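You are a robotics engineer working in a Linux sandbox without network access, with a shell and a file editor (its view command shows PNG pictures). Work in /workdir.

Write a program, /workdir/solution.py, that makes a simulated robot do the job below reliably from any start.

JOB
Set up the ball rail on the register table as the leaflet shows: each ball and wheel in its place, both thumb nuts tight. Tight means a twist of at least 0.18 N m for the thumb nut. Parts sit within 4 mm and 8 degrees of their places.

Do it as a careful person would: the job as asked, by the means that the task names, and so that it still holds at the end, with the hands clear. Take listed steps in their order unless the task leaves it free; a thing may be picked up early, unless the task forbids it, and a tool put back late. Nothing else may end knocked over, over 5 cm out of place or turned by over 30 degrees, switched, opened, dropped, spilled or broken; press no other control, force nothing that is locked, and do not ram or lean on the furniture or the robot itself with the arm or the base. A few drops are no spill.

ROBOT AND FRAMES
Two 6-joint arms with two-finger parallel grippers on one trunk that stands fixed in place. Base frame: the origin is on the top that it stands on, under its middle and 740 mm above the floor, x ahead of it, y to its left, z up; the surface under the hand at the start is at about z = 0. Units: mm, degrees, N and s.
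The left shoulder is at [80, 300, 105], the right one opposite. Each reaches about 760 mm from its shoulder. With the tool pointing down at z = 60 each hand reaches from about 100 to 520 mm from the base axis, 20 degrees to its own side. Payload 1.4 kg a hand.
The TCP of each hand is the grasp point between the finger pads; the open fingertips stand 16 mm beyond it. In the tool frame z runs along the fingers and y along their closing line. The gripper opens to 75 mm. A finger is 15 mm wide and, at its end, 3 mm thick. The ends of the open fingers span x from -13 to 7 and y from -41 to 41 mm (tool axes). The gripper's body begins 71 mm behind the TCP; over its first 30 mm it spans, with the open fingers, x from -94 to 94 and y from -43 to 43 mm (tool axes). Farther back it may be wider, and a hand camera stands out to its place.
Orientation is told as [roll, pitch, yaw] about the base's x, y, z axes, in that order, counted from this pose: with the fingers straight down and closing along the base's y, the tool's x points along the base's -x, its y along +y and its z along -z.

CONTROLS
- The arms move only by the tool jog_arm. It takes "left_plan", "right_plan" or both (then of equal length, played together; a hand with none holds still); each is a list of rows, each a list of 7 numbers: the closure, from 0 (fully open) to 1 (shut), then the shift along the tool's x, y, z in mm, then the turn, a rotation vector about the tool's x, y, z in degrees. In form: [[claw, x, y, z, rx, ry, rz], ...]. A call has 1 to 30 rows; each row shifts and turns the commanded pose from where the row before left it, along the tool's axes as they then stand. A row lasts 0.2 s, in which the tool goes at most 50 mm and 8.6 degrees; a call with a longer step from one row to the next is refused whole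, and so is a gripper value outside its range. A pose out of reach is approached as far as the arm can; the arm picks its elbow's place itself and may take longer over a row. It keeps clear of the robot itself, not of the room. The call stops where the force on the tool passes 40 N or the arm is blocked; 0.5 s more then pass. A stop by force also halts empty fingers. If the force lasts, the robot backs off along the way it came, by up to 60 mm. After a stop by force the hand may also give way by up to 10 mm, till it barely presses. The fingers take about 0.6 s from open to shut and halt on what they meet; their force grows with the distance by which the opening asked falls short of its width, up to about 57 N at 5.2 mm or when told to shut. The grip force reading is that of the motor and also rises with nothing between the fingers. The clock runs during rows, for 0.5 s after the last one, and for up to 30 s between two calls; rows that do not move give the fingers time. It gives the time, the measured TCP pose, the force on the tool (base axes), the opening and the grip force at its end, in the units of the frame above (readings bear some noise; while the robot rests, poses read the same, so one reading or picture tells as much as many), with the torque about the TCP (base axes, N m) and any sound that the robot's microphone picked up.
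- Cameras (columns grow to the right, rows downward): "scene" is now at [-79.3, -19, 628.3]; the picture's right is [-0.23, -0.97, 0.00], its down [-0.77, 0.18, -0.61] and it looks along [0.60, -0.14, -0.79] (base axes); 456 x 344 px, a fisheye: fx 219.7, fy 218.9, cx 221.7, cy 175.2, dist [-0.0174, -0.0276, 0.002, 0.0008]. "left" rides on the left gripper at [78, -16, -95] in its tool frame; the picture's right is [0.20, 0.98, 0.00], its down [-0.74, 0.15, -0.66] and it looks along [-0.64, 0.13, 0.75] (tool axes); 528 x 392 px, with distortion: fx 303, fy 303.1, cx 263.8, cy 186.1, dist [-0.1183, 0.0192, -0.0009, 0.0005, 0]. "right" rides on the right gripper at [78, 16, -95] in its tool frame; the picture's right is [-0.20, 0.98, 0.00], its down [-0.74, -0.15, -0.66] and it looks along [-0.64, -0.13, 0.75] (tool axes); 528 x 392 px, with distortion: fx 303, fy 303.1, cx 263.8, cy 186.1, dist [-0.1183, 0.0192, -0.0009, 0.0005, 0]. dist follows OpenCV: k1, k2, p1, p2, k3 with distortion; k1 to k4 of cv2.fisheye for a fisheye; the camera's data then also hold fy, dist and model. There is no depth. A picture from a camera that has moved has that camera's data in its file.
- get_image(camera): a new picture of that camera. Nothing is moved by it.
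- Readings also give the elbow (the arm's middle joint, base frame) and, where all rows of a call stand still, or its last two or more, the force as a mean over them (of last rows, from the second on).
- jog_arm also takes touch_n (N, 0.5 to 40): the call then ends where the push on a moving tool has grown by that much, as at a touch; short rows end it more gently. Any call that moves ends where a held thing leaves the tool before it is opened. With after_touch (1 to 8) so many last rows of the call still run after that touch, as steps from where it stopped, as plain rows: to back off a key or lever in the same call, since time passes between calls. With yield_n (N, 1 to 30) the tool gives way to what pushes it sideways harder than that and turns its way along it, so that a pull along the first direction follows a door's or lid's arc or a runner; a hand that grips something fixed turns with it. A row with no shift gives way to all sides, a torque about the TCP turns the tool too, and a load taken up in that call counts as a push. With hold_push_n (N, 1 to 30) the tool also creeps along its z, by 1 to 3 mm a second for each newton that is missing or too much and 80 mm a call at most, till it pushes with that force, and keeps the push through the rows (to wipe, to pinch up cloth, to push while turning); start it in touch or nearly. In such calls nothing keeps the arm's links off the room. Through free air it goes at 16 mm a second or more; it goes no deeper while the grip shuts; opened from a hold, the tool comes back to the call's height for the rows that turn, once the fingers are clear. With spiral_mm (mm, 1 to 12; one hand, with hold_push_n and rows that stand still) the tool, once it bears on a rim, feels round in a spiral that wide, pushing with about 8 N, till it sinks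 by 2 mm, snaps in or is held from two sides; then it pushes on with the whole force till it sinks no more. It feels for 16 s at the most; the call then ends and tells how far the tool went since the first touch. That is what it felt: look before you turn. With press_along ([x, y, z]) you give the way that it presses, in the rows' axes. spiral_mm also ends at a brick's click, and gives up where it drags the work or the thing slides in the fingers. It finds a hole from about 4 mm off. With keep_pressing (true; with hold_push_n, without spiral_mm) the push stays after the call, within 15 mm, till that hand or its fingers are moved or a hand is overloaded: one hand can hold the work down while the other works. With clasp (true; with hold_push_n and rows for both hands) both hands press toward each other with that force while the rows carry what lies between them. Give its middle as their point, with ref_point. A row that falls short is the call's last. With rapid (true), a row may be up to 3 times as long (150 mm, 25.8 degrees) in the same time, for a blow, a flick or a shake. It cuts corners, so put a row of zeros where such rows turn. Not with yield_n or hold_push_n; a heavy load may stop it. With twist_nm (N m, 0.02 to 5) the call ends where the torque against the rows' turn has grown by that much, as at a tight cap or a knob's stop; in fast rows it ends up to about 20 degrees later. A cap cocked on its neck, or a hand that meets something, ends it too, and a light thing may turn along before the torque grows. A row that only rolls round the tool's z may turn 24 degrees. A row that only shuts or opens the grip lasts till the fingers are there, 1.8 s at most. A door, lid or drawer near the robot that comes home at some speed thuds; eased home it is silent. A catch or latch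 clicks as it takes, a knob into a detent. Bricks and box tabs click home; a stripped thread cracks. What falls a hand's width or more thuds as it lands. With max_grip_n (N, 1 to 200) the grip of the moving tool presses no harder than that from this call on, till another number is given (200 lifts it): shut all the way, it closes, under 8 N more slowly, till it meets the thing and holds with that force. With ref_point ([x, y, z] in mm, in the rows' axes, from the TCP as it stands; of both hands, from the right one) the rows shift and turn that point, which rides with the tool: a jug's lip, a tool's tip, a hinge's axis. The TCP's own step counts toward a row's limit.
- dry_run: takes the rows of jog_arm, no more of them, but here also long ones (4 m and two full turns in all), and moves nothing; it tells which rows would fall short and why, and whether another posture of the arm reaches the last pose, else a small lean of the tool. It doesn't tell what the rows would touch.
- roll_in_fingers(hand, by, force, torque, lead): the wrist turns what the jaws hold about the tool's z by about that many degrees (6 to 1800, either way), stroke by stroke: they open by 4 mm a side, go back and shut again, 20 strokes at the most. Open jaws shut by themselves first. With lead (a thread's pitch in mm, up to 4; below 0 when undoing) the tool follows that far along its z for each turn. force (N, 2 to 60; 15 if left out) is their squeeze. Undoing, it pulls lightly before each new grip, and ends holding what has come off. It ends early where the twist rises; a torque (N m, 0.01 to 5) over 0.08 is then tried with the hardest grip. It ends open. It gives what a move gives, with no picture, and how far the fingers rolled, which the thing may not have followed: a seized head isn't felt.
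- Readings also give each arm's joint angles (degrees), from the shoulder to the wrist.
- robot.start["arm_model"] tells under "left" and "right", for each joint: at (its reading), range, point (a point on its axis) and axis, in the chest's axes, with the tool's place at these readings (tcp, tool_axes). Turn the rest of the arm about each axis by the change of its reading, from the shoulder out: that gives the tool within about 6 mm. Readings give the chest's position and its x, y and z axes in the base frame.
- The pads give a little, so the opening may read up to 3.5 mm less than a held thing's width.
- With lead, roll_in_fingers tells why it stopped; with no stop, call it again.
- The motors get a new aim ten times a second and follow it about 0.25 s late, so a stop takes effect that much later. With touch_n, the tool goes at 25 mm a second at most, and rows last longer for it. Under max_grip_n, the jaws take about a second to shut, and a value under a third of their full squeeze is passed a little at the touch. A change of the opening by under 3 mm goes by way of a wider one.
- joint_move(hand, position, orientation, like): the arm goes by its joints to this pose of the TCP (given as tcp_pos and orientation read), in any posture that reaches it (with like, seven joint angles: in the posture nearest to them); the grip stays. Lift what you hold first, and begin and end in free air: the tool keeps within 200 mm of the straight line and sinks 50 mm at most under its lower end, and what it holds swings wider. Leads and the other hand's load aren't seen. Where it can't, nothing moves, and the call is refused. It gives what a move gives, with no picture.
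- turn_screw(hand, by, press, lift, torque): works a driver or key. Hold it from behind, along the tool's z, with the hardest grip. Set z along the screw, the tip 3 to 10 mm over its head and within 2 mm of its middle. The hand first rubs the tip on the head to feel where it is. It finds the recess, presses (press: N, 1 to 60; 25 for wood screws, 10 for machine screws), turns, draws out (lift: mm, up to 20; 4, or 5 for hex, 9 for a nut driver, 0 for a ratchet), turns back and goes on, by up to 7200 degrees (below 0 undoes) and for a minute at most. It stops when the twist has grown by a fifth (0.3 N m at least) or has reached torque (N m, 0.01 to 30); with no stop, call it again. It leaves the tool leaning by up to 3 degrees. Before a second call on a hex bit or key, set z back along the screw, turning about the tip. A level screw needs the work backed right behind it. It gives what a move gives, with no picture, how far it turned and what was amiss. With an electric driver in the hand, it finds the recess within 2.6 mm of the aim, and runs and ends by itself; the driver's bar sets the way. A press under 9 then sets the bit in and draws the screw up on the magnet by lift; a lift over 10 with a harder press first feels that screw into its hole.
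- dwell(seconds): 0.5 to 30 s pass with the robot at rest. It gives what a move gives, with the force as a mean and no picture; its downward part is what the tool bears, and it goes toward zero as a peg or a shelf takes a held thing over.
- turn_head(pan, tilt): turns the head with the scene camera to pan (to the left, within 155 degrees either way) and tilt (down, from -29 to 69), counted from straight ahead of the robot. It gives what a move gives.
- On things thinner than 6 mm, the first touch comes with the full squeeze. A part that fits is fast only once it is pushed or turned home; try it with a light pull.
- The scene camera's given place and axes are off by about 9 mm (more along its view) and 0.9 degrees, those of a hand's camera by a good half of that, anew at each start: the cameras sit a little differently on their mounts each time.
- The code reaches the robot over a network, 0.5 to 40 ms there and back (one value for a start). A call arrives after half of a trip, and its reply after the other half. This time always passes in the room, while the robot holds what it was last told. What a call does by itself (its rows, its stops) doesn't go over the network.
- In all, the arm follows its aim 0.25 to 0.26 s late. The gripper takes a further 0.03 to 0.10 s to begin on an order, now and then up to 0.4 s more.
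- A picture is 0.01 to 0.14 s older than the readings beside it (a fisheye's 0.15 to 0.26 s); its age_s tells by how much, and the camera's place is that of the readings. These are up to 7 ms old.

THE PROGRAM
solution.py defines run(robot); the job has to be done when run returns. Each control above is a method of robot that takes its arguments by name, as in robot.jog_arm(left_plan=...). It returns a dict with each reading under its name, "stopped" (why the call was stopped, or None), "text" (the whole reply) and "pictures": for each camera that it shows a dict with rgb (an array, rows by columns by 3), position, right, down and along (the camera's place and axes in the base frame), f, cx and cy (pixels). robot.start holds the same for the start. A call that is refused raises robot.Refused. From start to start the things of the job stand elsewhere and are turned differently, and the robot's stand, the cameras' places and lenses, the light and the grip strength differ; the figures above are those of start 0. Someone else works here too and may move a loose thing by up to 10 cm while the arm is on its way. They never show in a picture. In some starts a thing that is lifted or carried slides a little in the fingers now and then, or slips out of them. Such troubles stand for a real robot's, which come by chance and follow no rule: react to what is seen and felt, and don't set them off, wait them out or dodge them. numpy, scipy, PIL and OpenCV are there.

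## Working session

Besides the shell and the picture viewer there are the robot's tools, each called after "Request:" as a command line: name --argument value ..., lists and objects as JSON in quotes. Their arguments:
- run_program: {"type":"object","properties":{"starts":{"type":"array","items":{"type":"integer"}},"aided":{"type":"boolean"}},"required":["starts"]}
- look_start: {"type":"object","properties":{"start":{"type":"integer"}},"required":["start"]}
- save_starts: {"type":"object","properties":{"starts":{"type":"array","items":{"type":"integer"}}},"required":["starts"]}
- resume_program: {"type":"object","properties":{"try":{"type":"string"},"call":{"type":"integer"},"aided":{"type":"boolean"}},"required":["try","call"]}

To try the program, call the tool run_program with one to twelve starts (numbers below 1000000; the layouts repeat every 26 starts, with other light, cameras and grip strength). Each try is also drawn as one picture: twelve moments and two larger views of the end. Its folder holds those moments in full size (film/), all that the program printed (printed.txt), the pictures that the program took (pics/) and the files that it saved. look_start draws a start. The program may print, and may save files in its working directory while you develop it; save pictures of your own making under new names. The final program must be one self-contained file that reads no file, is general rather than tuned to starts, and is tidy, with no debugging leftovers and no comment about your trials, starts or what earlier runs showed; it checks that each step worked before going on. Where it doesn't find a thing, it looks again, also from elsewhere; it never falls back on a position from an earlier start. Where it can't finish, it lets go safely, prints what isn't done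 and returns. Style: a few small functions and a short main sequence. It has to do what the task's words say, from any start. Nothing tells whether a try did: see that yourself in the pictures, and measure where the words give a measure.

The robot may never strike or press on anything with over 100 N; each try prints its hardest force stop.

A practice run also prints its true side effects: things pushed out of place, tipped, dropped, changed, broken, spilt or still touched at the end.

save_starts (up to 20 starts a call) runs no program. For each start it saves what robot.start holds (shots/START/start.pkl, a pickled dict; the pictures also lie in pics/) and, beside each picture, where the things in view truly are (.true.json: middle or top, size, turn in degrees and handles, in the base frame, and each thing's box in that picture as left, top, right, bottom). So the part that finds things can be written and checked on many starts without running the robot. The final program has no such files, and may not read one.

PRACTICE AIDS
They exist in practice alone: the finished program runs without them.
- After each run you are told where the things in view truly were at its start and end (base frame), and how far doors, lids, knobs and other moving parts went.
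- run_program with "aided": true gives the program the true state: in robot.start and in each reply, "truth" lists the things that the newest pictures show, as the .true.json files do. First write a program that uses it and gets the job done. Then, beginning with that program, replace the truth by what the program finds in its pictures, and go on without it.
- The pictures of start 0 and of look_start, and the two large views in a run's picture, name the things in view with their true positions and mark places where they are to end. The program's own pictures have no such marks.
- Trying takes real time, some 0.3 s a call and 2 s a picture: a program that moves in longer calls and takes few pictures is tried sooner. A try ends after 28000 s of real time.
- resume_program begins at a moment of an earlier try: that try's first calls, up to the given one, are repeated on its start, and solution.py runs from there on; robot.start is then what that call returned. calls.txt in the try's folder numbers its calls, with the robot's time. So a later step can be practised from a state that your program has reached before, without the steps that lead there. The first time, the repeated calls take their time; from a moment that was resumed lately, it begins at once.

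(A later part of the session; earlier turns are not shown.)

Request:
run_program --starts '[57,58,59,60,61,62,64,65,66,67,68,69]'

```text
start 57: the program ran to its end; ended at 761 s after 467 calls; force stops 0; side effects: none; picture: runs/038_start57/film.png
truly, at the start (base frame, mm): ball rail middle [307.0, -414.0, 13.0], turned 16.0 degrees; keeper bar middle [278.0, 234.0, 3.0], turned 4.0 degrees; rubber wheel middle [403.0, -291.0, 22.0], turned -90.0 degrees; brush wheel middle [403.0, -211.0, 22.0], turned -90.0 degrees; thumb nut middle [393.0, 124.0, 13.0], turned 170.0 degrees; thumb nut middle [401.0, 24.0, 13.0], turned 163.0 degrees; colour strip middle [270.0, 325.0, 14.0], turned 0.0 degrees; post nut middle [395.0, 435.0, 12.0], turned -180.0 degrees; colour strip middle [270.0, 400.0, 14.0], turned 0.0 degrees; post nut middle [395.0, 500.0, 12.0], turned -180.0 degrees; colour strip middle [270.0, 475.0, 14.0], turned 0.0 degrees; green ink can middle [635.0, 370.0, 46.0], turned -87.0 degrees; orange ink can middle [645.0, 235.0, 46.0], turned -80.0 degrees; leaflet middle [573.0, -85.0, 133.0], turned -83.0 degrees; front cover middle [270.0, 550.0, 14.0], turned 0.0 degrees; back cover middle [380.0, 700.0, 31.0], turned -90.0 degrees
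truly, at the end (base frame, mm): ball rail middle [305.0, -90.0, 28.0], turned 90.0 degrees; keeper bar middle [305.0, -90.0, 35.0], turned -90.0 degrees; rubber wheel middle [304.0, 75.0, 34.0], turned -90.0 degrees; brush wheel middle [305.0, -256.0, 34.0], turned -90.0 degrees; thumb nut middle [305.0, 25.0, 51.0], turned 155.0 degrees; thumb nut middle [305.0, -205.0, 51.0], turned 78.0 degrees; colour strip middle [270.0, 325.0, 14.0], turned 0.0 degrees; colour strip middle [270.0, 400.0, 14.0], turned 0.0 degrees; colour strip middle [270.0, 475.0, 14.0], turned 0.0 degrees; post nut middle [395.0, 435.0, 12.0], turned -180.0 degrees; post nut middle [395.0, 500.0, 12.0], turned -180.0 degrees; front cover middle [270.0, 550.0, 14.0], turned 0.0 degrees; green ink can middle [635.0, 370.0, 46.0], turned -87.0 degrees; leaflet middle [573.0, -85.0, 133.0], turned -83.0 degrees; orange ink can middle [645.0, 235.0, 46.0], turned -80.0 degrees
[467] The ball rail is set up.

start 58: the program ran to its end; ended at 754 s after 457 calls; force stops 0; side effects: none; picture: runs/038_start58/film.png
truly, at the start (base frame, mm): ball rail middle [306.0, -357.0, 13.0], turned -12.0 degrees; keeper bar middle [268.0, 237.0, 15.0], turned 2.0 degrees; rubber wheel middle [353.0, -241.0, 22.0], turned -90.0 degrees; brush wheel middle [353.0, -161.0, 22.0], turned -90.0 degrees; thumb nut middle [357.0, 186.0, 13.0], turned 173.0 degrees; thumb nut middle [343.0, 58.0, 13.0], turned 160.0 degrees; orange ink can middle [595.0, 285.0, 46.0], turned -80.0 degrees; colour strip middle [220.0, 375.0, 14.0], turned 0.0 degrees; post nut middle [345.0, 485.0, 12.0], turned -180.0 degrees; green ink can middle [585.0, 420.0, 46.0], turned -87.0 degrees;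 colour strip middle [220.0, 450.0, 14.0], turned 0.0 degrees; leaflet middle [548.0, -67.0, 133.0], turned -86.0 degrees; post nut middle [345.0, 550.0, 12.0], turned -180.0 degrees; colour strip middle [220.0, 525.0, 14.0], turned 0.0 degrees; front cover middle [220.0, 600.0, 14.0], turned 0.0 degrees
truly, at the end (base frame, mm): ball rail middle [255.0, -40.0, 28.0], turned 90.0 degrees; keeper bar middle [255.0, -40.0, 35.0], turned -90.0 degrees; steel ball middle [254.0, 16.0, 23.0], turned -25.0 degrees; steel ball middle [254.0, 44.0, 23.0], turned -114.0 degrees; rubber wheel middle [254.0, 124.0, 34.0], turned -90.0 degrees; brush wheel middle [256.0, -206.0, 34.0], turned -90.0 degrees; thumb nut middle [255.0, 75.0, 51.0], turned 103.0 degrees; thumb nut middle [255.0, -155.0, 51.0], turned -178.0 degrees; colour strip middle [220.0, 375.0, 14.0], turned 0.0 degrees; colour strip middle [220.0, 450.0, 14.0], turned 0.0 degrees; colour strip middle [220.0, 525.0, 14.0], turned 0.0 degrees; post nut middle [345.0, 550.0, 12.0], turned -180.0 degrees; green ink can middle [585.0, 420.0, 46.0], turned -87.0 degrees; orange ink can middle [595.0, 285.0, 46.0], turned -80.0 degrees; leaflet middle [548.0, -67.0, 133.0], turned -86.0 degrees
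[457] The ball rail is set up.

start 59: the program ran to its end; ended at 853 s after 548 calls; force stops 0; side effects: none; picture: runs/038_start59/film.png
truly, at the start (base frame, mm): ball rail middle [417.0, -328.0, 13.0], turned -9.0 degrees; keeper bar middle [285.0, 240.0, 15.0], turned 0.0 degrees; rubber wheel middle [353.0, -241.0, 22.0], turned -90.0 degrees; brush wheel middle [353.0, -161.0, 22.0], turned -90.0 degrees; thumb nut middle [345.0, 166.0, 13.0], turned 155.0 degrees; thumb nut middle [368.0, 69.0, 13.0], turned -161.0 degrees; orange ink can middle [595.0, 285.0, 46.0], turned -80.0 degrees; colour strip middle [220.0, 375.0, 14.0], turned 0.0 degrees; post nut middle [345.0, 485.0, 12.0], turned -180.0 degrees; green ink can middle [585.0, 420.0, 46.0], turned -87.0 degrees; leaflet middle [529.0, -22.0, 133.0], turned -89.0 degrees; colour strip middle [220.0, 525.0, 14.0], turned 0.0 degrees; front cover middle [220.0, 600.0, 14.0], turned 0.0 degrees
truly, at the end (base frame, mm): ball rail middle [254.0, -40.0, 28.0], turned 90.0 degrees; keeper bar middle [254.0, -39.0, 35.0], turned -90.0 degrees; steel ball middle [254.0, 17.0, 23.0], turned -6.0 degrees; steel ball middle [254.0, 45.0, 23.0], turned -113.0 degrees; glass ball middle [254.0, -12.0, 23.0], turned -140.0 degrees; glass ball middle [254.0, -39.0, 23.0], turned 6.0 degrees; plastic ball middle [255.0, -96.0, 23.0], turned -75.0 degrees; plastic ball middle [255.0, -67.0, 23.0], turned -108.0 degrees; plastic ball middle [255.0, -124.0, 23.0], turned -22.0 degrees; rubber wheel middle [254.0, 125.0, 34.0], turned -90.0 degrees; brush wheel middle [254.0, -206.0, 34.0], turned -90.0 degrees; thumb nut middle [255.0, 75.0, 51.0], turned 108.0 degrees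; thumb nut middle [255.0, -155.0, 51.0], turned 109.0 degrees; colour strip middle [220.0, 375.0, 14.0], turned 0.0 degrees; colour strip middle [220.0, 450.0, 14.0], turned 0.0 degrees; post nut middle [345.0, 485.0, 12.0], turned -180.0 degrees
[548] The ball rail is set up.

start 60: the program ran to its end; ended at 736 s after 456 calls; force stops 0; side effects: none; picture: runs/038_start60/film.png
truly, at the start (base frame, mm): ball rail middle [280.0, -374.0, 13.0], turned 4.0 degrees; keeper bar middle [285.0, 240.0, 15.0], turned 0.0 degrees; rubber wheel middle [353.0, -241.0, 22.0], turned -90.0 degrees; brush wheel middle [353.0, -161.0, 22.0], turned -90.0 degrees; thumb nut middle [355.0, 155.0, 13.0], turned 176.0 degrees; thumb nut middle [364.0, 84.0, 13.0], turned -166.0 degrees; orange ink can middle [595.0, 285.0, 46.0], turned -80.0 degrees; colour strip middle [220.0, 375.0, 14.0], turned 0.0 degrees; post nut middle [345.0, 485.0, 12.0], turned -180.0 degrees; green ink can middle [585.0, 420.0, 46.0], turned -87.0 degrees; colour strip middle [220.0, 450.0, 14.0], turned 0.0 degrees; leaflet middle [505.0, -56.0, 133.0], turned -88.0 degrees; colour strip middle [220.0, 525.0, 14.0], turned 0.0 degrees; front cover middle [220.0, 600.0, 14.0], turned 0.0 degrees
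truly, at the end (base frame, mm): ball rail middle [254.0, -40.0, 28.0], turned 90.0 degrees; keeper bar middle [254.0, -40.0, 35.0], turned -90.0 degrees; rubber wheel middle [254.0, 125.0, 34.0], turned -90.0 degrees; brush wheel middle [255.0, -206.0, 34.0], turned -90.0 degrees; thumb nut middle [255.0, 75.0, 51.0], turned 177.0 degrees; thumb nut middle [255.0, -155.0, 51.0], turned -174.0 degrees; colour strip middle [220.0, 375.0, 14.0], turned 0.0 degrees; colour strip middle [220.0, 450.0, 14.0], turned 0.0 degrees; post nut middle [345.0, 485.0, 12.0], turned -180.0 degrees; colour strip middle [220.0, 525.0, 14.0], turned 0.0 degrees; post nut middle [345.0, 550.0, 12.0], turned -180.0 degrees; front cover middle [220.0, 600.0, 14.0], turned 0.0 degrees; green ink can middle [585.0, 420.0, 46.0], turned -87.0 degrees; orange ink can middle [595.0, 285.0, 46.0], turned -80.0 degrees; leaflet middle [505.0, -56.0, 133.0], turned -88.0 degrees; leaflet middle [554.0, 750.0, 133.0], turned -90.0 degrees
[456] The ball rail is set up.

start 61: the program ran to its end; ended at 1327 s after 942 calls; force stops 0; side effects: none; picture: runs/038_start61/film.png
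truly, at the start (base frame, mm): ball rail middle [354.0, -374.0, 13.0], turned -10.0 degrees; keeper bar middle [285.0, 240.0, 15.0], turned 0.0 degrees; steel ball middle [147.0, 125.0, 16.0], turned -90.0 degrees; glass ball middle [147.0, 167.0, 16.0], turned -90.0 degrees; rubber wheel middle [353.0, -241.0, 22.0], turned -90.0 degrees; brush wheel middle [353.0, -161.0, 22.0], turned -90.0 degrees; thumb nut middle [384.0, 180.0, 13.0], turned -144.0 degrees; thumb nut middle [352.0, 98.0, 13.0], turned -160.0 degrees; orange ink can middle [595.0, 285.0, 46.0], turned -80.0 degrees; colour strip middle [220.0, 375.0, 14.0], turned 0.0 degrees; post nut middle [345.0, 485.0, 12.0], turned -180.0 degrees; green ink can middle [585.0, 420.0, 46.0], turned -87.0 degrees; leaflet middle [515.0, -75.0, 133.0], turned -91.0 degrees; colour strip middle [220.0, 450.0, 14.0], turned 0.0 degrees; post nut middle [345.0, 550.0, 12.0], turned -180.0 degrees; colour strip middle [220.0, 525.0, 14.0], turned 0.0 degrees
truly, at the end (base frame, mm): ball rail middle [254.0, -40.0, 28.0], turned 90.0 degrees; keeper bar middle [254.0, -39.0, 35.0], turned -90.0 degrees; steel ball middle [255.0, 44.0, 23.0], turned -119.0 degrees; glass ball middle [254.0, -11.0, 23.0], turned -142.0 degrees; glass ball middle [255.0, -39.0, 23.0], turned 12.0 degrees; plastic ball middle [255.0, -96.0, 23.0], turned -60.0 degrees; plastic ball middle [255.0, -68.0, 23.0], turned -126.0 degrees; plastic ball middle [255.0, -124.0, 23.0], turned -6.0 degrees; rubber wheel middle [385.0, -240.0, 17.0], turned -101.0 degrees; brush wheel middle [353.0, -161.0, 22.0], turned -90.0 degrees; thumb nut middle [255.0, 75.0, 51.0], turned 98.0 degrees; thumb nut middle [255.0, -155.0, 51.0], turned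 110.0 degrees; colour strip middle [220.0, 375.0, 14.0], turned 0.0 degrees; colour strip middle [220.0, 450.0, 14.0], turned 0.0 degrees; green ink can middle [585.0, 420.0, 46.0], turned -87.0 degrees; orange ink can middle [595.0, 285.0, 46.0], turned -80.0 degrees
[214] Trouble: the keeper bar is not where it was in the fingers
[498] Trouble: the right hand does not get to [262. 121.  69.]
[596] Trouble: no rubber wheel is to be seen
[681] Trouble: no rubber wheel is to be seen
[768] Trouble: no rubber wheel is to be seen
[854] Trouble: no rubber wheel is to be seen
[939] Trouble: no rubber wheel is to be seen
[942] Not done: rubber wheel in the left fork; brush wheel in the right fork

start 62: the program ran to its end; ended at 782 s after 482 calls; force stops 0; side effects: none; picture: runs/038_start62/film.png
truly, at the start (base frame, mm): ball rail middle [387.0, -353.0, 13.0], turned 6.0 degrees; keeper bar middle [285.0, 240.0, 15.0], turned 0.0 degrees; rubber wheel middle [353.0, -241.0, 22.0], turned -90.0 degrees; brush wheel middle [353.0, -161.0, 22.0], turned -90.0 degrees; thumb nut middle [373.0, 173.0, 13.0], turned -144.0 degrees; thumb nut middle [353.0, 60.0, 13.0], turned -176.0 degrees; orange ink can middle [595.0, 285.0, 46.0], turned -80.0 degrees; colour strip middle [220.0, 375.0, 14.0], turned 0.0 degrees; post nut middle [345.0, 485.0, 12.0], turned -180.0 degrees; green ink can middle [585.0, 420.0, 46.0], turned -87.0 degrees; leaflet middle [514.0, -87.0, 133.0], turned -88.0 degrees; colour strip middle [220.0, 525.0, 14.0], turned 0.0 degrees; front cover middle [220.0, 600.0, 14.0], turned 0.0 degrees
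truly, at the end (base frame, mm): ball rail middle [254.0, -40.0, 28.0], turned 90.0 degrees; keeper bar middle [254.0, -40.0, 35.0], turned -90.0 degrees; steel ball middle [254.0, 16.0, 23.0], turned -27.0 degrees; steel ball middle [255.0, 44.0, 23.0], turned -113.0 degrees; rubber wheel middle [254.0, 124.0, 34.0], turned -90.0 degrees; brush wheel middle [255.0, -206.0, 34.0], turned -90.0 degrees; thumb nut middle [255.0, 75.0, 51.0], turned 124.0 degrees; thumb nut middle [255.0, -155.0, 51.0], turned 118.0 degrees; colour strip middle [220.0, 375.0, 14.0], turned 0.0 degrees; colour strip middle [220.0, 450.0, 14.0], turned 0.0 degrees; post nut middle [345.0, 485.0, 12.0], turned -180.0 degrees; green ink can middle [585.0, 420.0, 46.0], turned -87.0 degrees; orange ink can middle [595.0, 285.0, 46.0], turned -80.0 degrees; leaflet middle [514.0, -87.0, 133.0], turned -88.0 degrees
[482] The ball rail is set up.

start 64: the program ran to its end; ended at 808 s after 521 calls; force stops 0; side effects: none; picture: runs/038_start64/film.png
truly, at the start (base frame, mm): ball rail middle [387.0, -348.0, 13.0], turned 5.0 degrees; keeper bar middle [285.0, 240.0, 15.0], turned 0.0 degrees; steel ball middle [147.0, -186.0, 16.0], turned -90.0 degrees; glass ball middle [147.0, 167.0, 16.0], turned -90.0 degrees; glass ball middle [147.0, -270.0, 16.0], turned -90.0 degrees; plastic ball middle [147.0, -144.0, 16.0], turned -90.0 degrees; plastic ball middle [147.0, -228.0, 16.0], turned -90.0 degrees; rubber wheel middle [353.0, -241.0, 22.0], turned -90.0 degrees; brush wheel middle [353.0, -161.0, 22.0], turned -90.0 degrees; thumb nut middle [364.0, 143.0, 13.0], turned -172.0 degrees; thumb nut middle [375.0, 12.0, 13.0], turned 173.0 degrees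; orange ink can middle [595.0, 285.0, 46.0], turned -80.0 degrees; colour strip middle [220.0, 375.0, 14.0], turned 0.0 degrees; post nut middle [345.0, 485.0, 12.0], turned -180.0 degrees; green ink can middle [585.0, 420.0, 46.0], turned -87.0 degrees; colour strip middle [220.0, 450.0, 14.0], turned 0.0 degrees
truly, at the end (base frame, mm): ball rail middle [255.0, -39.0, 28.0], turned 90.0 degrees; keeper bar middle [255.0, -40.0, 35.0], turned -90.0 degrees; rubber wheel middle [254.0, 126.0, 34.0], turned -89.0 degrees; brush wheel middle [255.0, -204.0, 34.0], turned -90.0 degrees; thumb nut middle [255.0, 75.0, 51.0], turned -168.0 degrees; thumb nut middle [255.0, -155.0, 51.0], turned 166.0 degrees; colour strip middle [220.0, 375.0, 14.0], turned 0.0 degrees; colour strip middle [220.0, 450.0, 14.0], turned 0.0 degrees; front cover middle [220.0, 600.0, 14.0], turned 0.0 degrees; green ink can middle [585.0, 420.0, 46.0], turned -87.0 degrees; orange ink can middle [595.0, 285.0, 46.0], turned -80.0 degrees; leaflet middle [515.0, -56.0, 133.0], turned -87.0 degrees
[521] The ball rail is set up.

start 65: the program ran to its end; ended at 748 s after 468 calls; force stops 0; side effects: none; picture: runs/038_start65/film.png
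truly, at the start (base frame, mm): ball rail middle [291.0, -372.0, 13.0], turned 2.0 degrees; keeper bar middle [248.0, 288.0, 3.0], turned 1.0 degrees; rubber wheel middle [353.0, -241.0, 22.0], turned -90.0 degrees; brush wheel middle [353.0, -161.0, 22.0], turned -90.0 degrees; thumb nut middle [371.0, 151.0, 13.0], turned 173.0 degrees; thumb nut middle [356.0, 86.0, 13.0], turned 172.0 degrees; orange ink can middle [595.0, 285.0, 46.0], turned -80.0 degrees; colour strip middle [220.0, 375.0, 14.0], turned 0.0 degrees; post nut middle [345.0, 485.0, 12.0], turned -180.0 degrees; green ink can middle [585.0, 420.0, 46.0], turned -87.0 degrees; colour strip middle [220.0, 450.0, 14.0], turned 0.0 degrees; leaflet middle [525.0, -77.0, 133.0], turned -93.0 degrees; colour strip middle [220.0, 525.0, 14.0], turned 0.0 degrees; front cover middle [220.0, 600.0, 14.0], turned 0.0 degrees
truly, at the end (base frame, mm): ball rail middle [254.0, -40.0, 28.0], turned 90.0 degrees; keeper bar middle [256.0, -41.0, 35.0], turned -90.0 degrees; steel ball middle [255.0, 15.0, 23.0], turned -37.0 degrees; steel ball middle [254.0, 43.0, 23.0], turned -101.0 degrees; glass ball middle [255.0, -13.0, 23.0], turned -139.0 degrees; glass ball middle [255.0, -40.0, 23.0], turned 12.0 degrees; plastic ball middle [255.0, -96.0, 23.0], turned -61.0 degrees; plastic ball middle [254.0, -69.0, 23.0], turned -132.0 degrees; rubber wheel middle [254.0, 125.0, 34.0], turned -90.0 degrees; brush wheel middle [255.0, -206.0, 34.0], turned -90.0 degrees; thumb nut middle [255.0, 75.0, 51.0], turned 159.0 degrees; thumb nut middle [255.0, -155.0, 51.0], turned 73.0 degrees; colour strip middle [220.0, 375.0, 14.0], turned 0.0 degrees; colour strip middle [220.0, 450.0, 14.0], turned 0.0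 degrees; front cover middle [220.0, 600.0, 14.0], turned 0.0 degrees; green ink can middle [585.0, 420.0, 46.0], turned -87.0 degrees
[468] The ball rail is set up.

start 66: the program ran to its end; ended at 739 s after 475 calls; force stops 0; side effects: none; picture: runs/038_start66/film.png
truly, at the start (base frame, mm): ball rail middle [364.0, -351.0, 13.0], turned -5.0 degrees; keeper bar middle [376.0, 283.0, 3.0], turned -5.0 degrees; steel ball middle [197.0, 125.0, 16.0], turned -90.0 degrees; glass ball middle [197.0, 167.0, 16.0], turned -90.0 degrees; rubber wheel middle [403.0, -241.0, 22.0], turned -90.0 degrees; brush wheel middle [403.0, -161.0, 22.0], turned -90.0 degrees; thumb nut middle [432.0, 198.0, 13.0], turned 169.0 degrees; thumb nut middle [410.0, 3.0, 13.0], turned -177.0 degrees; colour strip middle [270.0, 375.0, 14.0], turned 0.0 degrees; post nut middle [395.0, 485.0, 12.0], turned -180.0 degrees; colour strip middle [270.0, 450.0, 14.0], turned 0.0 degrees; orange ink can middle [645.0, 285.0, 46.0], turned -80.0 degrees; post nut middle [395.0, 550.0, 12.0], turned -180.0 degrees; green ink can middle [635.0, 420.0, 46.0], turned -87.0 degrees; colour strip middle [270.0, 525.0, 14.0], turned 0.0 degrees; leaflet middle [570.0, -67.0, 133.0], turned -96.0 degrees
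truly, at the end (base frame, mm): ball rail middle [305.0, -39.0, 28.0], turned 90.0 degrees; keeper bar middle [305.0, -39.0, 35.0], turned -90.0 degrees; rubber wheel middle [304.0, 126.0, 34.0], turned -90.0 degrees; brush wheel middle [304.0, -205.0, 34.0], turned -90.0 degrees; thumb nut middle [305.0, 75.0, 51.0], turned 160.0 degrees; thumb nut middle [305.0, -155.0, 51.0], turned 59.0 degrees; colour strip middle [270.0, 375.0, 14.0], turned 0.0 degrees; colour strip middle [270.0, 450.0, 14.0], turned 0.0 degrees; colour strip middle [270.0, 525.0, 14.0], turned 0.0 degrees; post nut middle [395.0, 485.0, 12.0], turned -180.0 degrees; post nut middle [395.0, 550.0, 12.0], turned -180.0 degrees; front cover middle [270.0, 600.0, 14.0], turned 0.0 degrees; green ink can middle [635.0, 420.0, 46.0], turned -87.0 degrees; orange ink can middle [645.0, 285.0, 46.0], turned -80.0 degrees; back cover middle [380.0, 750.0, 31.0], turned -90.0 degrees; leaflet middle [570.0, -67.0, 133.0], turned -96.0 degrees
[475] The ball rail is set up.

start 67: the program ran to its end; ended at 772 s after 489 calls; force stops 0; side effects: none; picture: runs/038_start67/film.png
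truly, at the start (base frame, mm): ball rail middle [314.0, -425.0, 13.0], turned 9.0 degrees; keeper bar middle [335.0, 190.0, 15.0], turned 0.0 degrees; steel ball middle [197.0, 75.0, 16.0], turned -90.0 degrees; glass ball middle [197.0, 117.0, 16.0], turned -90.0 degrees; plastic ball middle [197.0, 33.0, 16.0], turned -90.0 degrees; rubber wheel middle [403.0, -291.0, 22.0], turned -90.0 degrees; brush wheel middle [403.0, -211.0, 22.0], turned -90.0 degrees; thumb nut middle [449.0, 1.0, 13.0], turned 175.0 degrees; thumb nut middle [439.0, 58.0, 13.0], turned 152.0 degrees; colour strip middle [270.0, 325.0, 14.0], turned 0.0 degrees; post nut middle [395.0, 435.0, 12.0], turned -180.0 degrees; colour strip middle [270.0, 400.0, 14.0], turned 0.0 degrees; post nut middle [395.0, 500.0, 12.0], turned -180.0 degrees; colour strip middle [270.0, 475.0, 14.0], turned 0.0 degrees; leaflet middle [600.0, -136.0, 133.0], turned -89.0 degrees; green ink can middle [635.0, 370.0, 46.0], turned -87.0 degrees
truly, at the end (base frame, mm): ball rail middle [304.0, -89.0, 28.0], turned 90.0 degrees; keeper bar middle [305.0, -90.0, 35.0], turned -90.0 degrees; steel ball middle [304.0, -34.0, 23.0], turned -90.0 degrees; steel ball middle [305.0, -6.0, 23.0], turned -121.0 degrees; glass ball middle [304.0, -62.0, 23.0], turned -130.0 degrees; glass ball middle [305.0, -89.0, 23.0], turned 64.0 degrees; plastic ball middle [305.0, -145.0, 23.0], turned -39.0 degrees; plastic ball middle [304.0, -117.0, 23.0], turned -124.0 degrees; rubber wheel middle [306.0, 75.0, 34.0], turned -90.0 degrees; brush wheel middle [305.0, -255.0, 34.0], turned -90.0 degrees; thumb nut middle [305.0, -205.0, 51.0], turned 75.0 degrees; thumb nut middle [305.0, 25.0, 51.0], turned 175.0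 degrees; colour strip middle [270.0, 325.0, 14.0], turned 0.0 degrees; colour strip middle [270.0, 400.0, 14.0], turned 0.0 degrees; colour strip middle [270.0, 475.0, 14.0], turned 0.0 degrees; post nut middle [395.0, 435.0, 12.0], turned -180.0 degrees
[489] The ball rail is set up.

start 68: the program ran to its end; ended at 732 s after 461 calls; force stops 0; side effects: none; picture: runs/038_start68/film.png
truly, at the start (base frame, mm): ball rail middle [356.0, -357.0, 13.0], turned 9.0 degrees; keeper bar middle [285.0, 240.0, 15.0], turned 0.0 degrees; glass ball middle [147.0, -270.0, 16.0], turned -90.0 degrees; plastic ball middle [147.0, -228.0, 16.0], turned -90.0 degrees; rubber wheel middle [353.0, -241.0, 22.0], turned -90.0 degrees; brush wheel middle [353.0, -161.0, 22.0], turned -90.0 degrees; thumb nut middle [384.0, 151.0, 13.0], turned 158.0 degrees; thumb nut middle [341.0, 60.0, 13.0], turned 177.0 degrees; orange ink can middle [595.0, 285.0, 46.0], turned -80.0 degrees; colour strip middle [220.0, 375.0, 14.0], turned 0.0 degrees; post nut middle [345.0, 485.0, 12.0], turned -180.0 degrees; green ink can middle [585.0, 420.0, 46.0], turned -87.0 degrees; leaflet middle [543.0, -44.0, 133.0], turned -90.0 degrees; colour strip middle [220.0, 525.0, 14.0], turned 0.0 degrees; front cover middle [220.0, 600.0, 14.0], turned 0.0 degrees
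truly, at the end (base frame, mm): ball rail middle [254.0, -40.0, 28.0], turned 90.0 degrees; keeper bar middle [255.0, -40.0, 35.0], turned -90.0 degrees; steel ball middle [254.0, 16.0, 23.0], turned -43.0 degrees; steel ball middle [254.0, 43.0, 23.0], turned -114.0 degrees; rubber wheel middle [255.0, 125.0, 34.0], turned -90.0 degrees; brush wheel middle [256.0, -206.0, 34.0], turned -90.0 degrees; thumb nut middle [255.0, 75.0, 51.0], turned 143.0 degrees; thumb nut middle [255.0, -155.0, 51.0], turned -165.0 degrees; colour strip middle [220.0, 375.0, 14.0], turned 0.0 degrees; colour strip middle [220.0, 450.0, 14.0], turned 0.0 degrees; post nut middle [345.0, 485.0, 12.0], turned -180.0 degrees; post nut middle [345.0, 550.0, 12.0], turned -180.0 degrees; front cover middle [220.0, 600.0, 14.0], turned 0.0 degrees; green ink can middle [585.0, 420.0, 46.0], turned -87.0 degrees; orange ink can middle [595.0, 285.0, 46.0], turned -80.0 degrees; leaflet middle [543.0, -44.0, 133.0], turned -90.0 degrees
[461] The ball rail is set up.

start 69: the program ran to its end; ended at 786 s after 501 calls; force stops 0; side effects: none; picture: runs/038_start69/film.png
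truly, at the start (base frame, mm): ball rail middle [399.0, -392.0, 13.0], turned 6.0 degrees; keeper bar middle [353.0, 234.0, 3.0], turned -3.0 degrees; steel ball middle [197.0, 75.0, 16.0], turned -90.0 degrees; glass ball middle [197.0, 117.0, 16.0], turned -90.0 degrees; plastic ball middle [197.0, 33.0, 16.0], turned -90.0 degrees; rubber wheel middle [403.0, -291.0, 22.0], turned -90.0 degrees; brush wheel middle [403.0, -211.0, 22.0], turned -90.0 degrees; thumb nut middle [399.0, 105.0, 13.0], turned -172.0 degrees; thumb nut middle [409.0, -3.0, 13.0], turned 163.0 degrees; colour strip middle [270.0, 325.0, 14.0], turned 0.0 degrees; post nut middle [395.0, 435.0, 12.0], turned -180.0 degrees; colour strip middle [270.0, 400.0, 14.0], turned 0.0 degrees; post nut middle [395.0, 500.0, 12.0], turned -180.0 degrees; colour strip middle [270.0, 475.0, 14.0], turned 0.0 degrees; green ink can middle [635.0, 370.0, 46.0], turned -87.0 degrees; orange ink can middle [645.0, 235.0, 46.0], turned -80.0 degrees
truly, at the end (base frame, mm): ball rail middle [306.0, -90.0, 28.0], turned 90.0 degrees; keeper bar middle [306.0, -89.0, 35.0], turned -90.0 degrees; steel ball middle [306.0, -6.0, 23.0], turned -132.0 degrees; rubber wheel middle [306.0, 76.0, 34.0], turned -91.0 degrees; brush wheel middle [305.0, -255.0, 34.0], turned -90.0 degrees; thumb nut middle [305.0, 25.0, 51.0], turned 180.0 degrees; thumb nut middle [305.0, -205.0, 51.0], turned 30.0 degrees; colour strip middle [270.0, 400.0, 14.0], turned 0.0 degrees; colour strip middle [270.0, 325.0, 14.0], turned 0.0 degrees; colour strip middle [270.0, 475.0, 14.0], turned 0.0 degrees; front cover middle [270.0, 550.0, 14.0], turned 0.0 degrees; green ink can middle [635.0, 370.0, 46.0], turned -87.0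 degrees; leaflet middle [552.0, -70.0, 133.0], turned -94.0 degrees; orange ink can middle [645.0, 235.0, 46.0], turned -80.0 degrees
[27] Trouble: the ball rail has been moved
[209] Trouble: the keeper bar has been moved
[501] The ball rail is set up.
```

```bash
cd /workdir && cat src/d_arm.py
```

```text
# ---------------------------------------------------------------- arms

class Trouble(Exception):
    """A step that did not work."""


def pointing(yaw, lean=0.0):
    """The tool's axes with its camera looking along yaw and its fingers leaning that way."""
    return turn(yaw * Z) @ turn(-lean * Y) @ DOWN


def raised(T, dz):
    return frame(dz * Z) @ T


def heading(v):
    return np.degrees(np.arctan2(v[1], v[0]))


def apart(A, B):
    """The level distance between two frames."""
    return np.linalg.norm(A[:2, 3] - B[:2, 3])


class Arm:
    """One arm with its hand and camera. Poses are true ones, as far as the table's sightings tell."""

    def __init__(self, cell, side):
        self.cell, self.side, self.sign = cell, side, 1 if side == "left" else -1
        self.linkage = Linkage(cell.state["arm_model"][side], cell.state["chest position"])
        self.mount = inv(self.read) @ Picture(cell.state["pictures"][side]).pose
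        self.home = frame((290, self.sign * 370, 115), pointing(0))
        self.claw, self.load, self.in_hand, self.origin = 0.0, None, None, None

    def reading(self, name):
        return np.array(self.cell.state[f"{self.side}_{name}"])

    @property
    def width(self):
        return float(self.reading("width"))

    @property
    def angles(self):
        return self.reading("joint angles")[JOINTS]

    @property
    def read(self):
        R = Rotation.from_euler("xyz", self.reading("orientation"), degrees=True).as_matrix()
        return frame(self.reading("tcp_pos"), R @ DOWN)

    @property
    def pose(self):
        return shifted(self.read, self.linkage.error(self.angles)[0])

    def holding(self, T):
        """The tool's pose with its load at T."""
        return T @ inv(self.in_hand)

    def polar(self, T):
        """The level distance and the bearing of T from the arm's foot."""
        way = (T[:3, 3] - self.linkage.base)[:2]
        return np.linalg.norm(way), heading(way)

    def roll(self, T):
        """How far the camera at this pose of the tool is turned away from looking outward."""
        return (heading(-T[:, 0]) - self.polar(T)[1] + 180) % 360 - 180

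    def as_read(self, goal):
        """What the readings are when the tool is truly at goal."""
        read = shifted(goal, -self.linkage.error(self.angles)[0])
        return shifted(goal, -self.linkage.error(self.linkage.solve(read)[0])[0])

    def reaches(self, *goals):
        return all(self.linkage.solve(self.as_read(goal))[1] > 2 for goal in goals)

    def clears_body(self, *goals):
        """Whether the hand keeps clear of the robot at these poses, with some room to spare."""
        inward = frame(turn(self.polar(goals[-1])[1] * Z) @ (-8 * X))
        way = [self.read] + [self.as_read(T) for T in (self.outside(goals[0]), *[inward @ goal for goal in goals])]
        return not any("fall short" in key for key in self.cell.robot.dry_run(**{self.side + "_plan": self.rows(way)}))

    def outside(self, T):
        """T, moved away from the arm's foot if it is close to it."""
        radius, bearing = self.polar(T)
        return frame(turn(bearing * Z) @ (max(0, 190 - radius) * X)) @ T

    def round_foot(self, start, end):
        """The way from start to end that keeps away from the arm's foot."""
        start, end = self.outside(start), self.outside(end)
        if min(self.polar(frame(p))[0] for p in np.linspace(start[:3, 3], end[:3, 3], 9)) > 150:
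            return [start, end]
        bearing, roll = np.mean([(self.polar(T)[1], self.roll(T)) for T in (start, end)], 0)
        return [start, self.aloft(frame(self.linkage.base + turn(bearing * Z) @ (220, 0, 100), pointing(bearing + roll))), end]

    def leaning(self, T):
        """T, with the fingers leaning outward as far as it takes to reach it."""
        axis = turn(self.polar(T)[1] * Z) @ -Y
        for lean in range(0, 41, 4):
            if self.reaches(goal := shifted(T, np.r_[0, 0, 0, lean * axis])):
                return goal
        raise Trouble(f"the {self.side} arm cannot reach {np.round(T[:3, 3])}")

    def aloft(self, T):
        """T, raised till the hand and its load pass over all that stands on the bench."""
        points = np.vstack([hand_parts(30)[0], CAMERA] + ([apply(self.in_hand, self.load.box)] if self.load else []))
        return raised(T, max(0, self.cell.top + 10 - apply(T, points)[:, 2].min()))

    def rows(self, way):
        return [[self.claw, *map(float, step_of(inv(a) @ b))] for a, b in zip(way, way[1:])]

    def jog(self, way, **options):
        """Move through these poses, given as they read, one a row. Tells whether twist_nm stopped the move."""
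        rows = self.rows([self.read, *way])
        for first in range(0, len(rows), 30):
            stopped = self.cell.call("jog_arm", **{self.side + "_plan": rows[first:first + 30]}, **options)["stopped"]
            if stopped and "twist_nm" in options and "torque" in stopped:
                return True
            if stopped and not self.load and "left the tool" in stopped:
                break
            if stopped:
                raise Trouble(f"the {self.side} arm was {stopped}")
        return False

    def go(self, *goals, pace=None):
        """Move through the goals, starting and ending gently at each."""
        way, pace = [self.read], pace or (28 if self.load else 40)
        for goal in map(self.as_read, goals):
            start, leg = way[-1], offset(way[-1], goal)
            if abs(leg[5]) > 90 and abs(self.roll(shifted(start, leg / 2))) > 120:
                leg[3:] *= 1 - 360 / np.linalg.norm(leg[3:])
            shares = np.ones(int(max(np.linalg.norm(leg[:3]) / pace, np.linalg.norm(leg[3:]) / min(8, pace / 4)) + 0.95) + 1)
            shares[[0, -1]] = 0.5
            way += [shifted(start, share * leg) for share in np.cumsum(shares) / shares.sum()]
        self.jog(way[1:])

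    def miss(self, goal):
        way = offset(self.pose, goal)
        return max(np.linalg.norm(way[:3]), 2 * np.linalg.norm(way[3:]))

    def settle(self, goal, within=1.5, tries=3):
        """Creep up on a goal close by, without pressing on if something is in the way."""
        for _ in range(tries):
            before = self.miss(goal)
            if before <= within:
                return
            self.go(goal)
            if self.miss(goal) > max(2, 0.7 * before):
                return

    def move(self, goal, within=3, pace=None):
        self.go(goal, pace=pace)
        self.settle(goal, within)

    def rise(self, dz):
        """Go straight up; if the hand has been pressing on something, that takes more than one move."""
        goal = self.leaning(raised(self.pose, dz))
        for _ in range(4):
            if goal[2, 3] - self.pose[2, 3] > 5:
                self.go(goal, pace=16)

    def confirm(self, goal):
        if self.miss(goal) > 6:
            raise Trouble(f"the {self.side} hand does not get to {np.round(goal[:3, 3])}")

    def travel(self, goal, *then):
        """Go to goal over the top of all that stands on the bench."""
        start, end = self.aloft(self.pose), self.aloft(goal)
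        way = [self.pose]
        for T in (start, *self.round_foot(start, end), end):
            if np.linalg.norm(T[:3, 3] - way[-1][:3, 3]) > 4 and np.linalg.norm(T[:3, 3] - goal[:3, 3]) > 4:
                way.append(self.leaning(T))
        self.go(*way[1:], goal, *then)

    def park(self):
        if self.miss(self.home) > 15:
            self.travel(self.home)

    def open(self, width=75):
        self.claw, self.load = 1 - width / 75, None
        self.jog([self.read] * 3, max_grip_n=200)

    def grip(self, kind):
        self.claw = 1.0
        self.jog([self.read] * 5, max_grip_n=kind.squeeze)
        if abs(self.width - kind.width + 0.5) > 3:
            raise Trouble(f"the fingers missed the {kind.name}")

    def picture(self, data, width):
        """A picture of the hand's camera in the tool's frame, less what the hand hides."""
        pic = Picture(data)
        pic.pose = self.mount
        for part in hand_parts(width):
            pic.hide(part)
        return pic

    def look(self, at_load=True):
        """A picture whose pose is checked against the table if that shows. It also updates the load's place."""
        pic = self.picture(self.cell.call("get_image", camera=self.side)["pictures"][self.side], self.width)
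        if self.load and at_load:
            found = measure_held(pic, self.load, self.in_hand)
            if found.share < 0.25 or abs(self.width - self.load.width) > 4:
                raise Trouble(f"the {self.load.name} is not where it was in the fingers")
            self.in_hand = found.pose
        if self.load:
            pic.hide(apply(self.in_hand, self.load.box))
        pic.pose = self.pose @ self.mount
        self.cell.hide_robot(pic, [arm for arm in self.cell.arms if arm is not self])
        if len(seen_edges(pic, self.cell.anchor, np.eye(4))[0]) > 90:
            self.linkage.sight(pic, self.angles, self.read, self.mount, self.cell.anchor, 0)
        return pic

    def look_at(self, T):
        """A picture of the place T, with the open hand well above it."""
        radius, bearing = self.polar(T)
        bearing = np.clip(bearing, -85, 85)
        yaw = bearing - self.sign * (90 if radius < 170 else 0)
        self.cell.make_way(self)
        self.claw = 0.0
        self.travel(frame(self.linkage.base + turn(bearing * Z) @ (np.clip(radius - 20, 180, 320), 0, 100), pointing(yaw)))
        return self.look()

    def calibrate(self, views):
        """Learn the camera's mount from the fingers and the arm's errors from the table, seen from these poses."""
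        shots, self.linkage.sightings = [], []
        for view in views:
            self.travel(self.leaning(view))
            shots.append((self.cell.call("get_image", camera=self.side)["pictures"][self.side], self.angles, self.read))
        pic = Picture({**shots[0][0], "rgb": np.mean([shot[0]["rgb"] for shot in shots], 0)})
        pic.pose = self.mount
        fits = [fit(pic, finger_outline(75), frame(nearer * unit(self.mount[:3, 3])), [5, 5, 5, 0.4, 0.4, 0.4], 44)
                for nearer in range(-30, 31, 6)]
        fingers = max(fits, key=lambda found: found.share)
        if fingers.share < 0.7:
            raise Trouble(f"the {self.side} camera does not show its fingers clearly")
        self.mount = inv(fingers.pose) @ self.mount
        for pixels in (64, 16):
            for data, angles, read in shots:
                self.linkage.sightings = [sighting for sighting in self.linkage.sightings if sighting[0] is not angles]
                self.linkage.sight(self.picture(data, 75), angles, read, self.mount, self.cell.anchor, pixels)
        if len(self.linkage.sightings) < len(views) - 1:
            raise Trouble(f"the {self.side} camera does not find the register table")


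class Cell:
    """The robot, the table and what has been put on it."""

    def __init__(self, robot):
        self.robot, self.state = robot, dict(robot.start)
        self.arms = [Arm(self, "left"), Arm(self, "right")]
        self.table = self.anchor = self.view = None
        self.top, self.filled, self.troubled = STUD_TOP, [], False

    def call(self, name, **arguments):
        reply = getattr(self.robot, name)(**arguments)
        self.state.update(reply)
        return reply

    def hide_robot(self, pic, arms):
        """Leave the robot's trunk and feet and these arms out of the picture."""
        pic.hide(corners((-55, -55, 0), (55, 55, 60)))
        for arm in self.arms:
            pic.hide(arm.linkage.base + corners((-40, -105, 0), (40, 105, 5)))
        for arm in arms:
            tool, joints, _ = arm.linkage.chain(arm.angles)
            for a, b in zip([arm.linkage.base, *joints[1:]], joints[1:]):
                pic.hide(np.vstack([end + corners([-25] * 3, [25] * 3) for end in (a, b)]), 1)
            pic.hide(apply(tool, corners((-40, -70, -140), (30, 70, 16))), 1)

    def overview(self):
        """A new picture of the head's camera."""
        self.view = Picture(self.call("get_image", camera="scene")["pictures"]["scene"])
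        self.hide_robot(self.view, self.arms)
        return self.view

    def seat(self, y, z, yaw=90):
        """A frame on the line of the studs."""
        return self.table @ frame((0, y, z), turn(yaw * Z))

    def arm_for(self, T, liked=None):
        """The liked arm if T is well within its reach, else the nearer one."""
        return liked if liked and liked.polar(T)[0] < 480 else min(self.arms, key=lambda arm: arm.polar(T)[0])

    def make_way(self, arm):
        for other in self.arms:
            if other is not arm:
                other.park()
```

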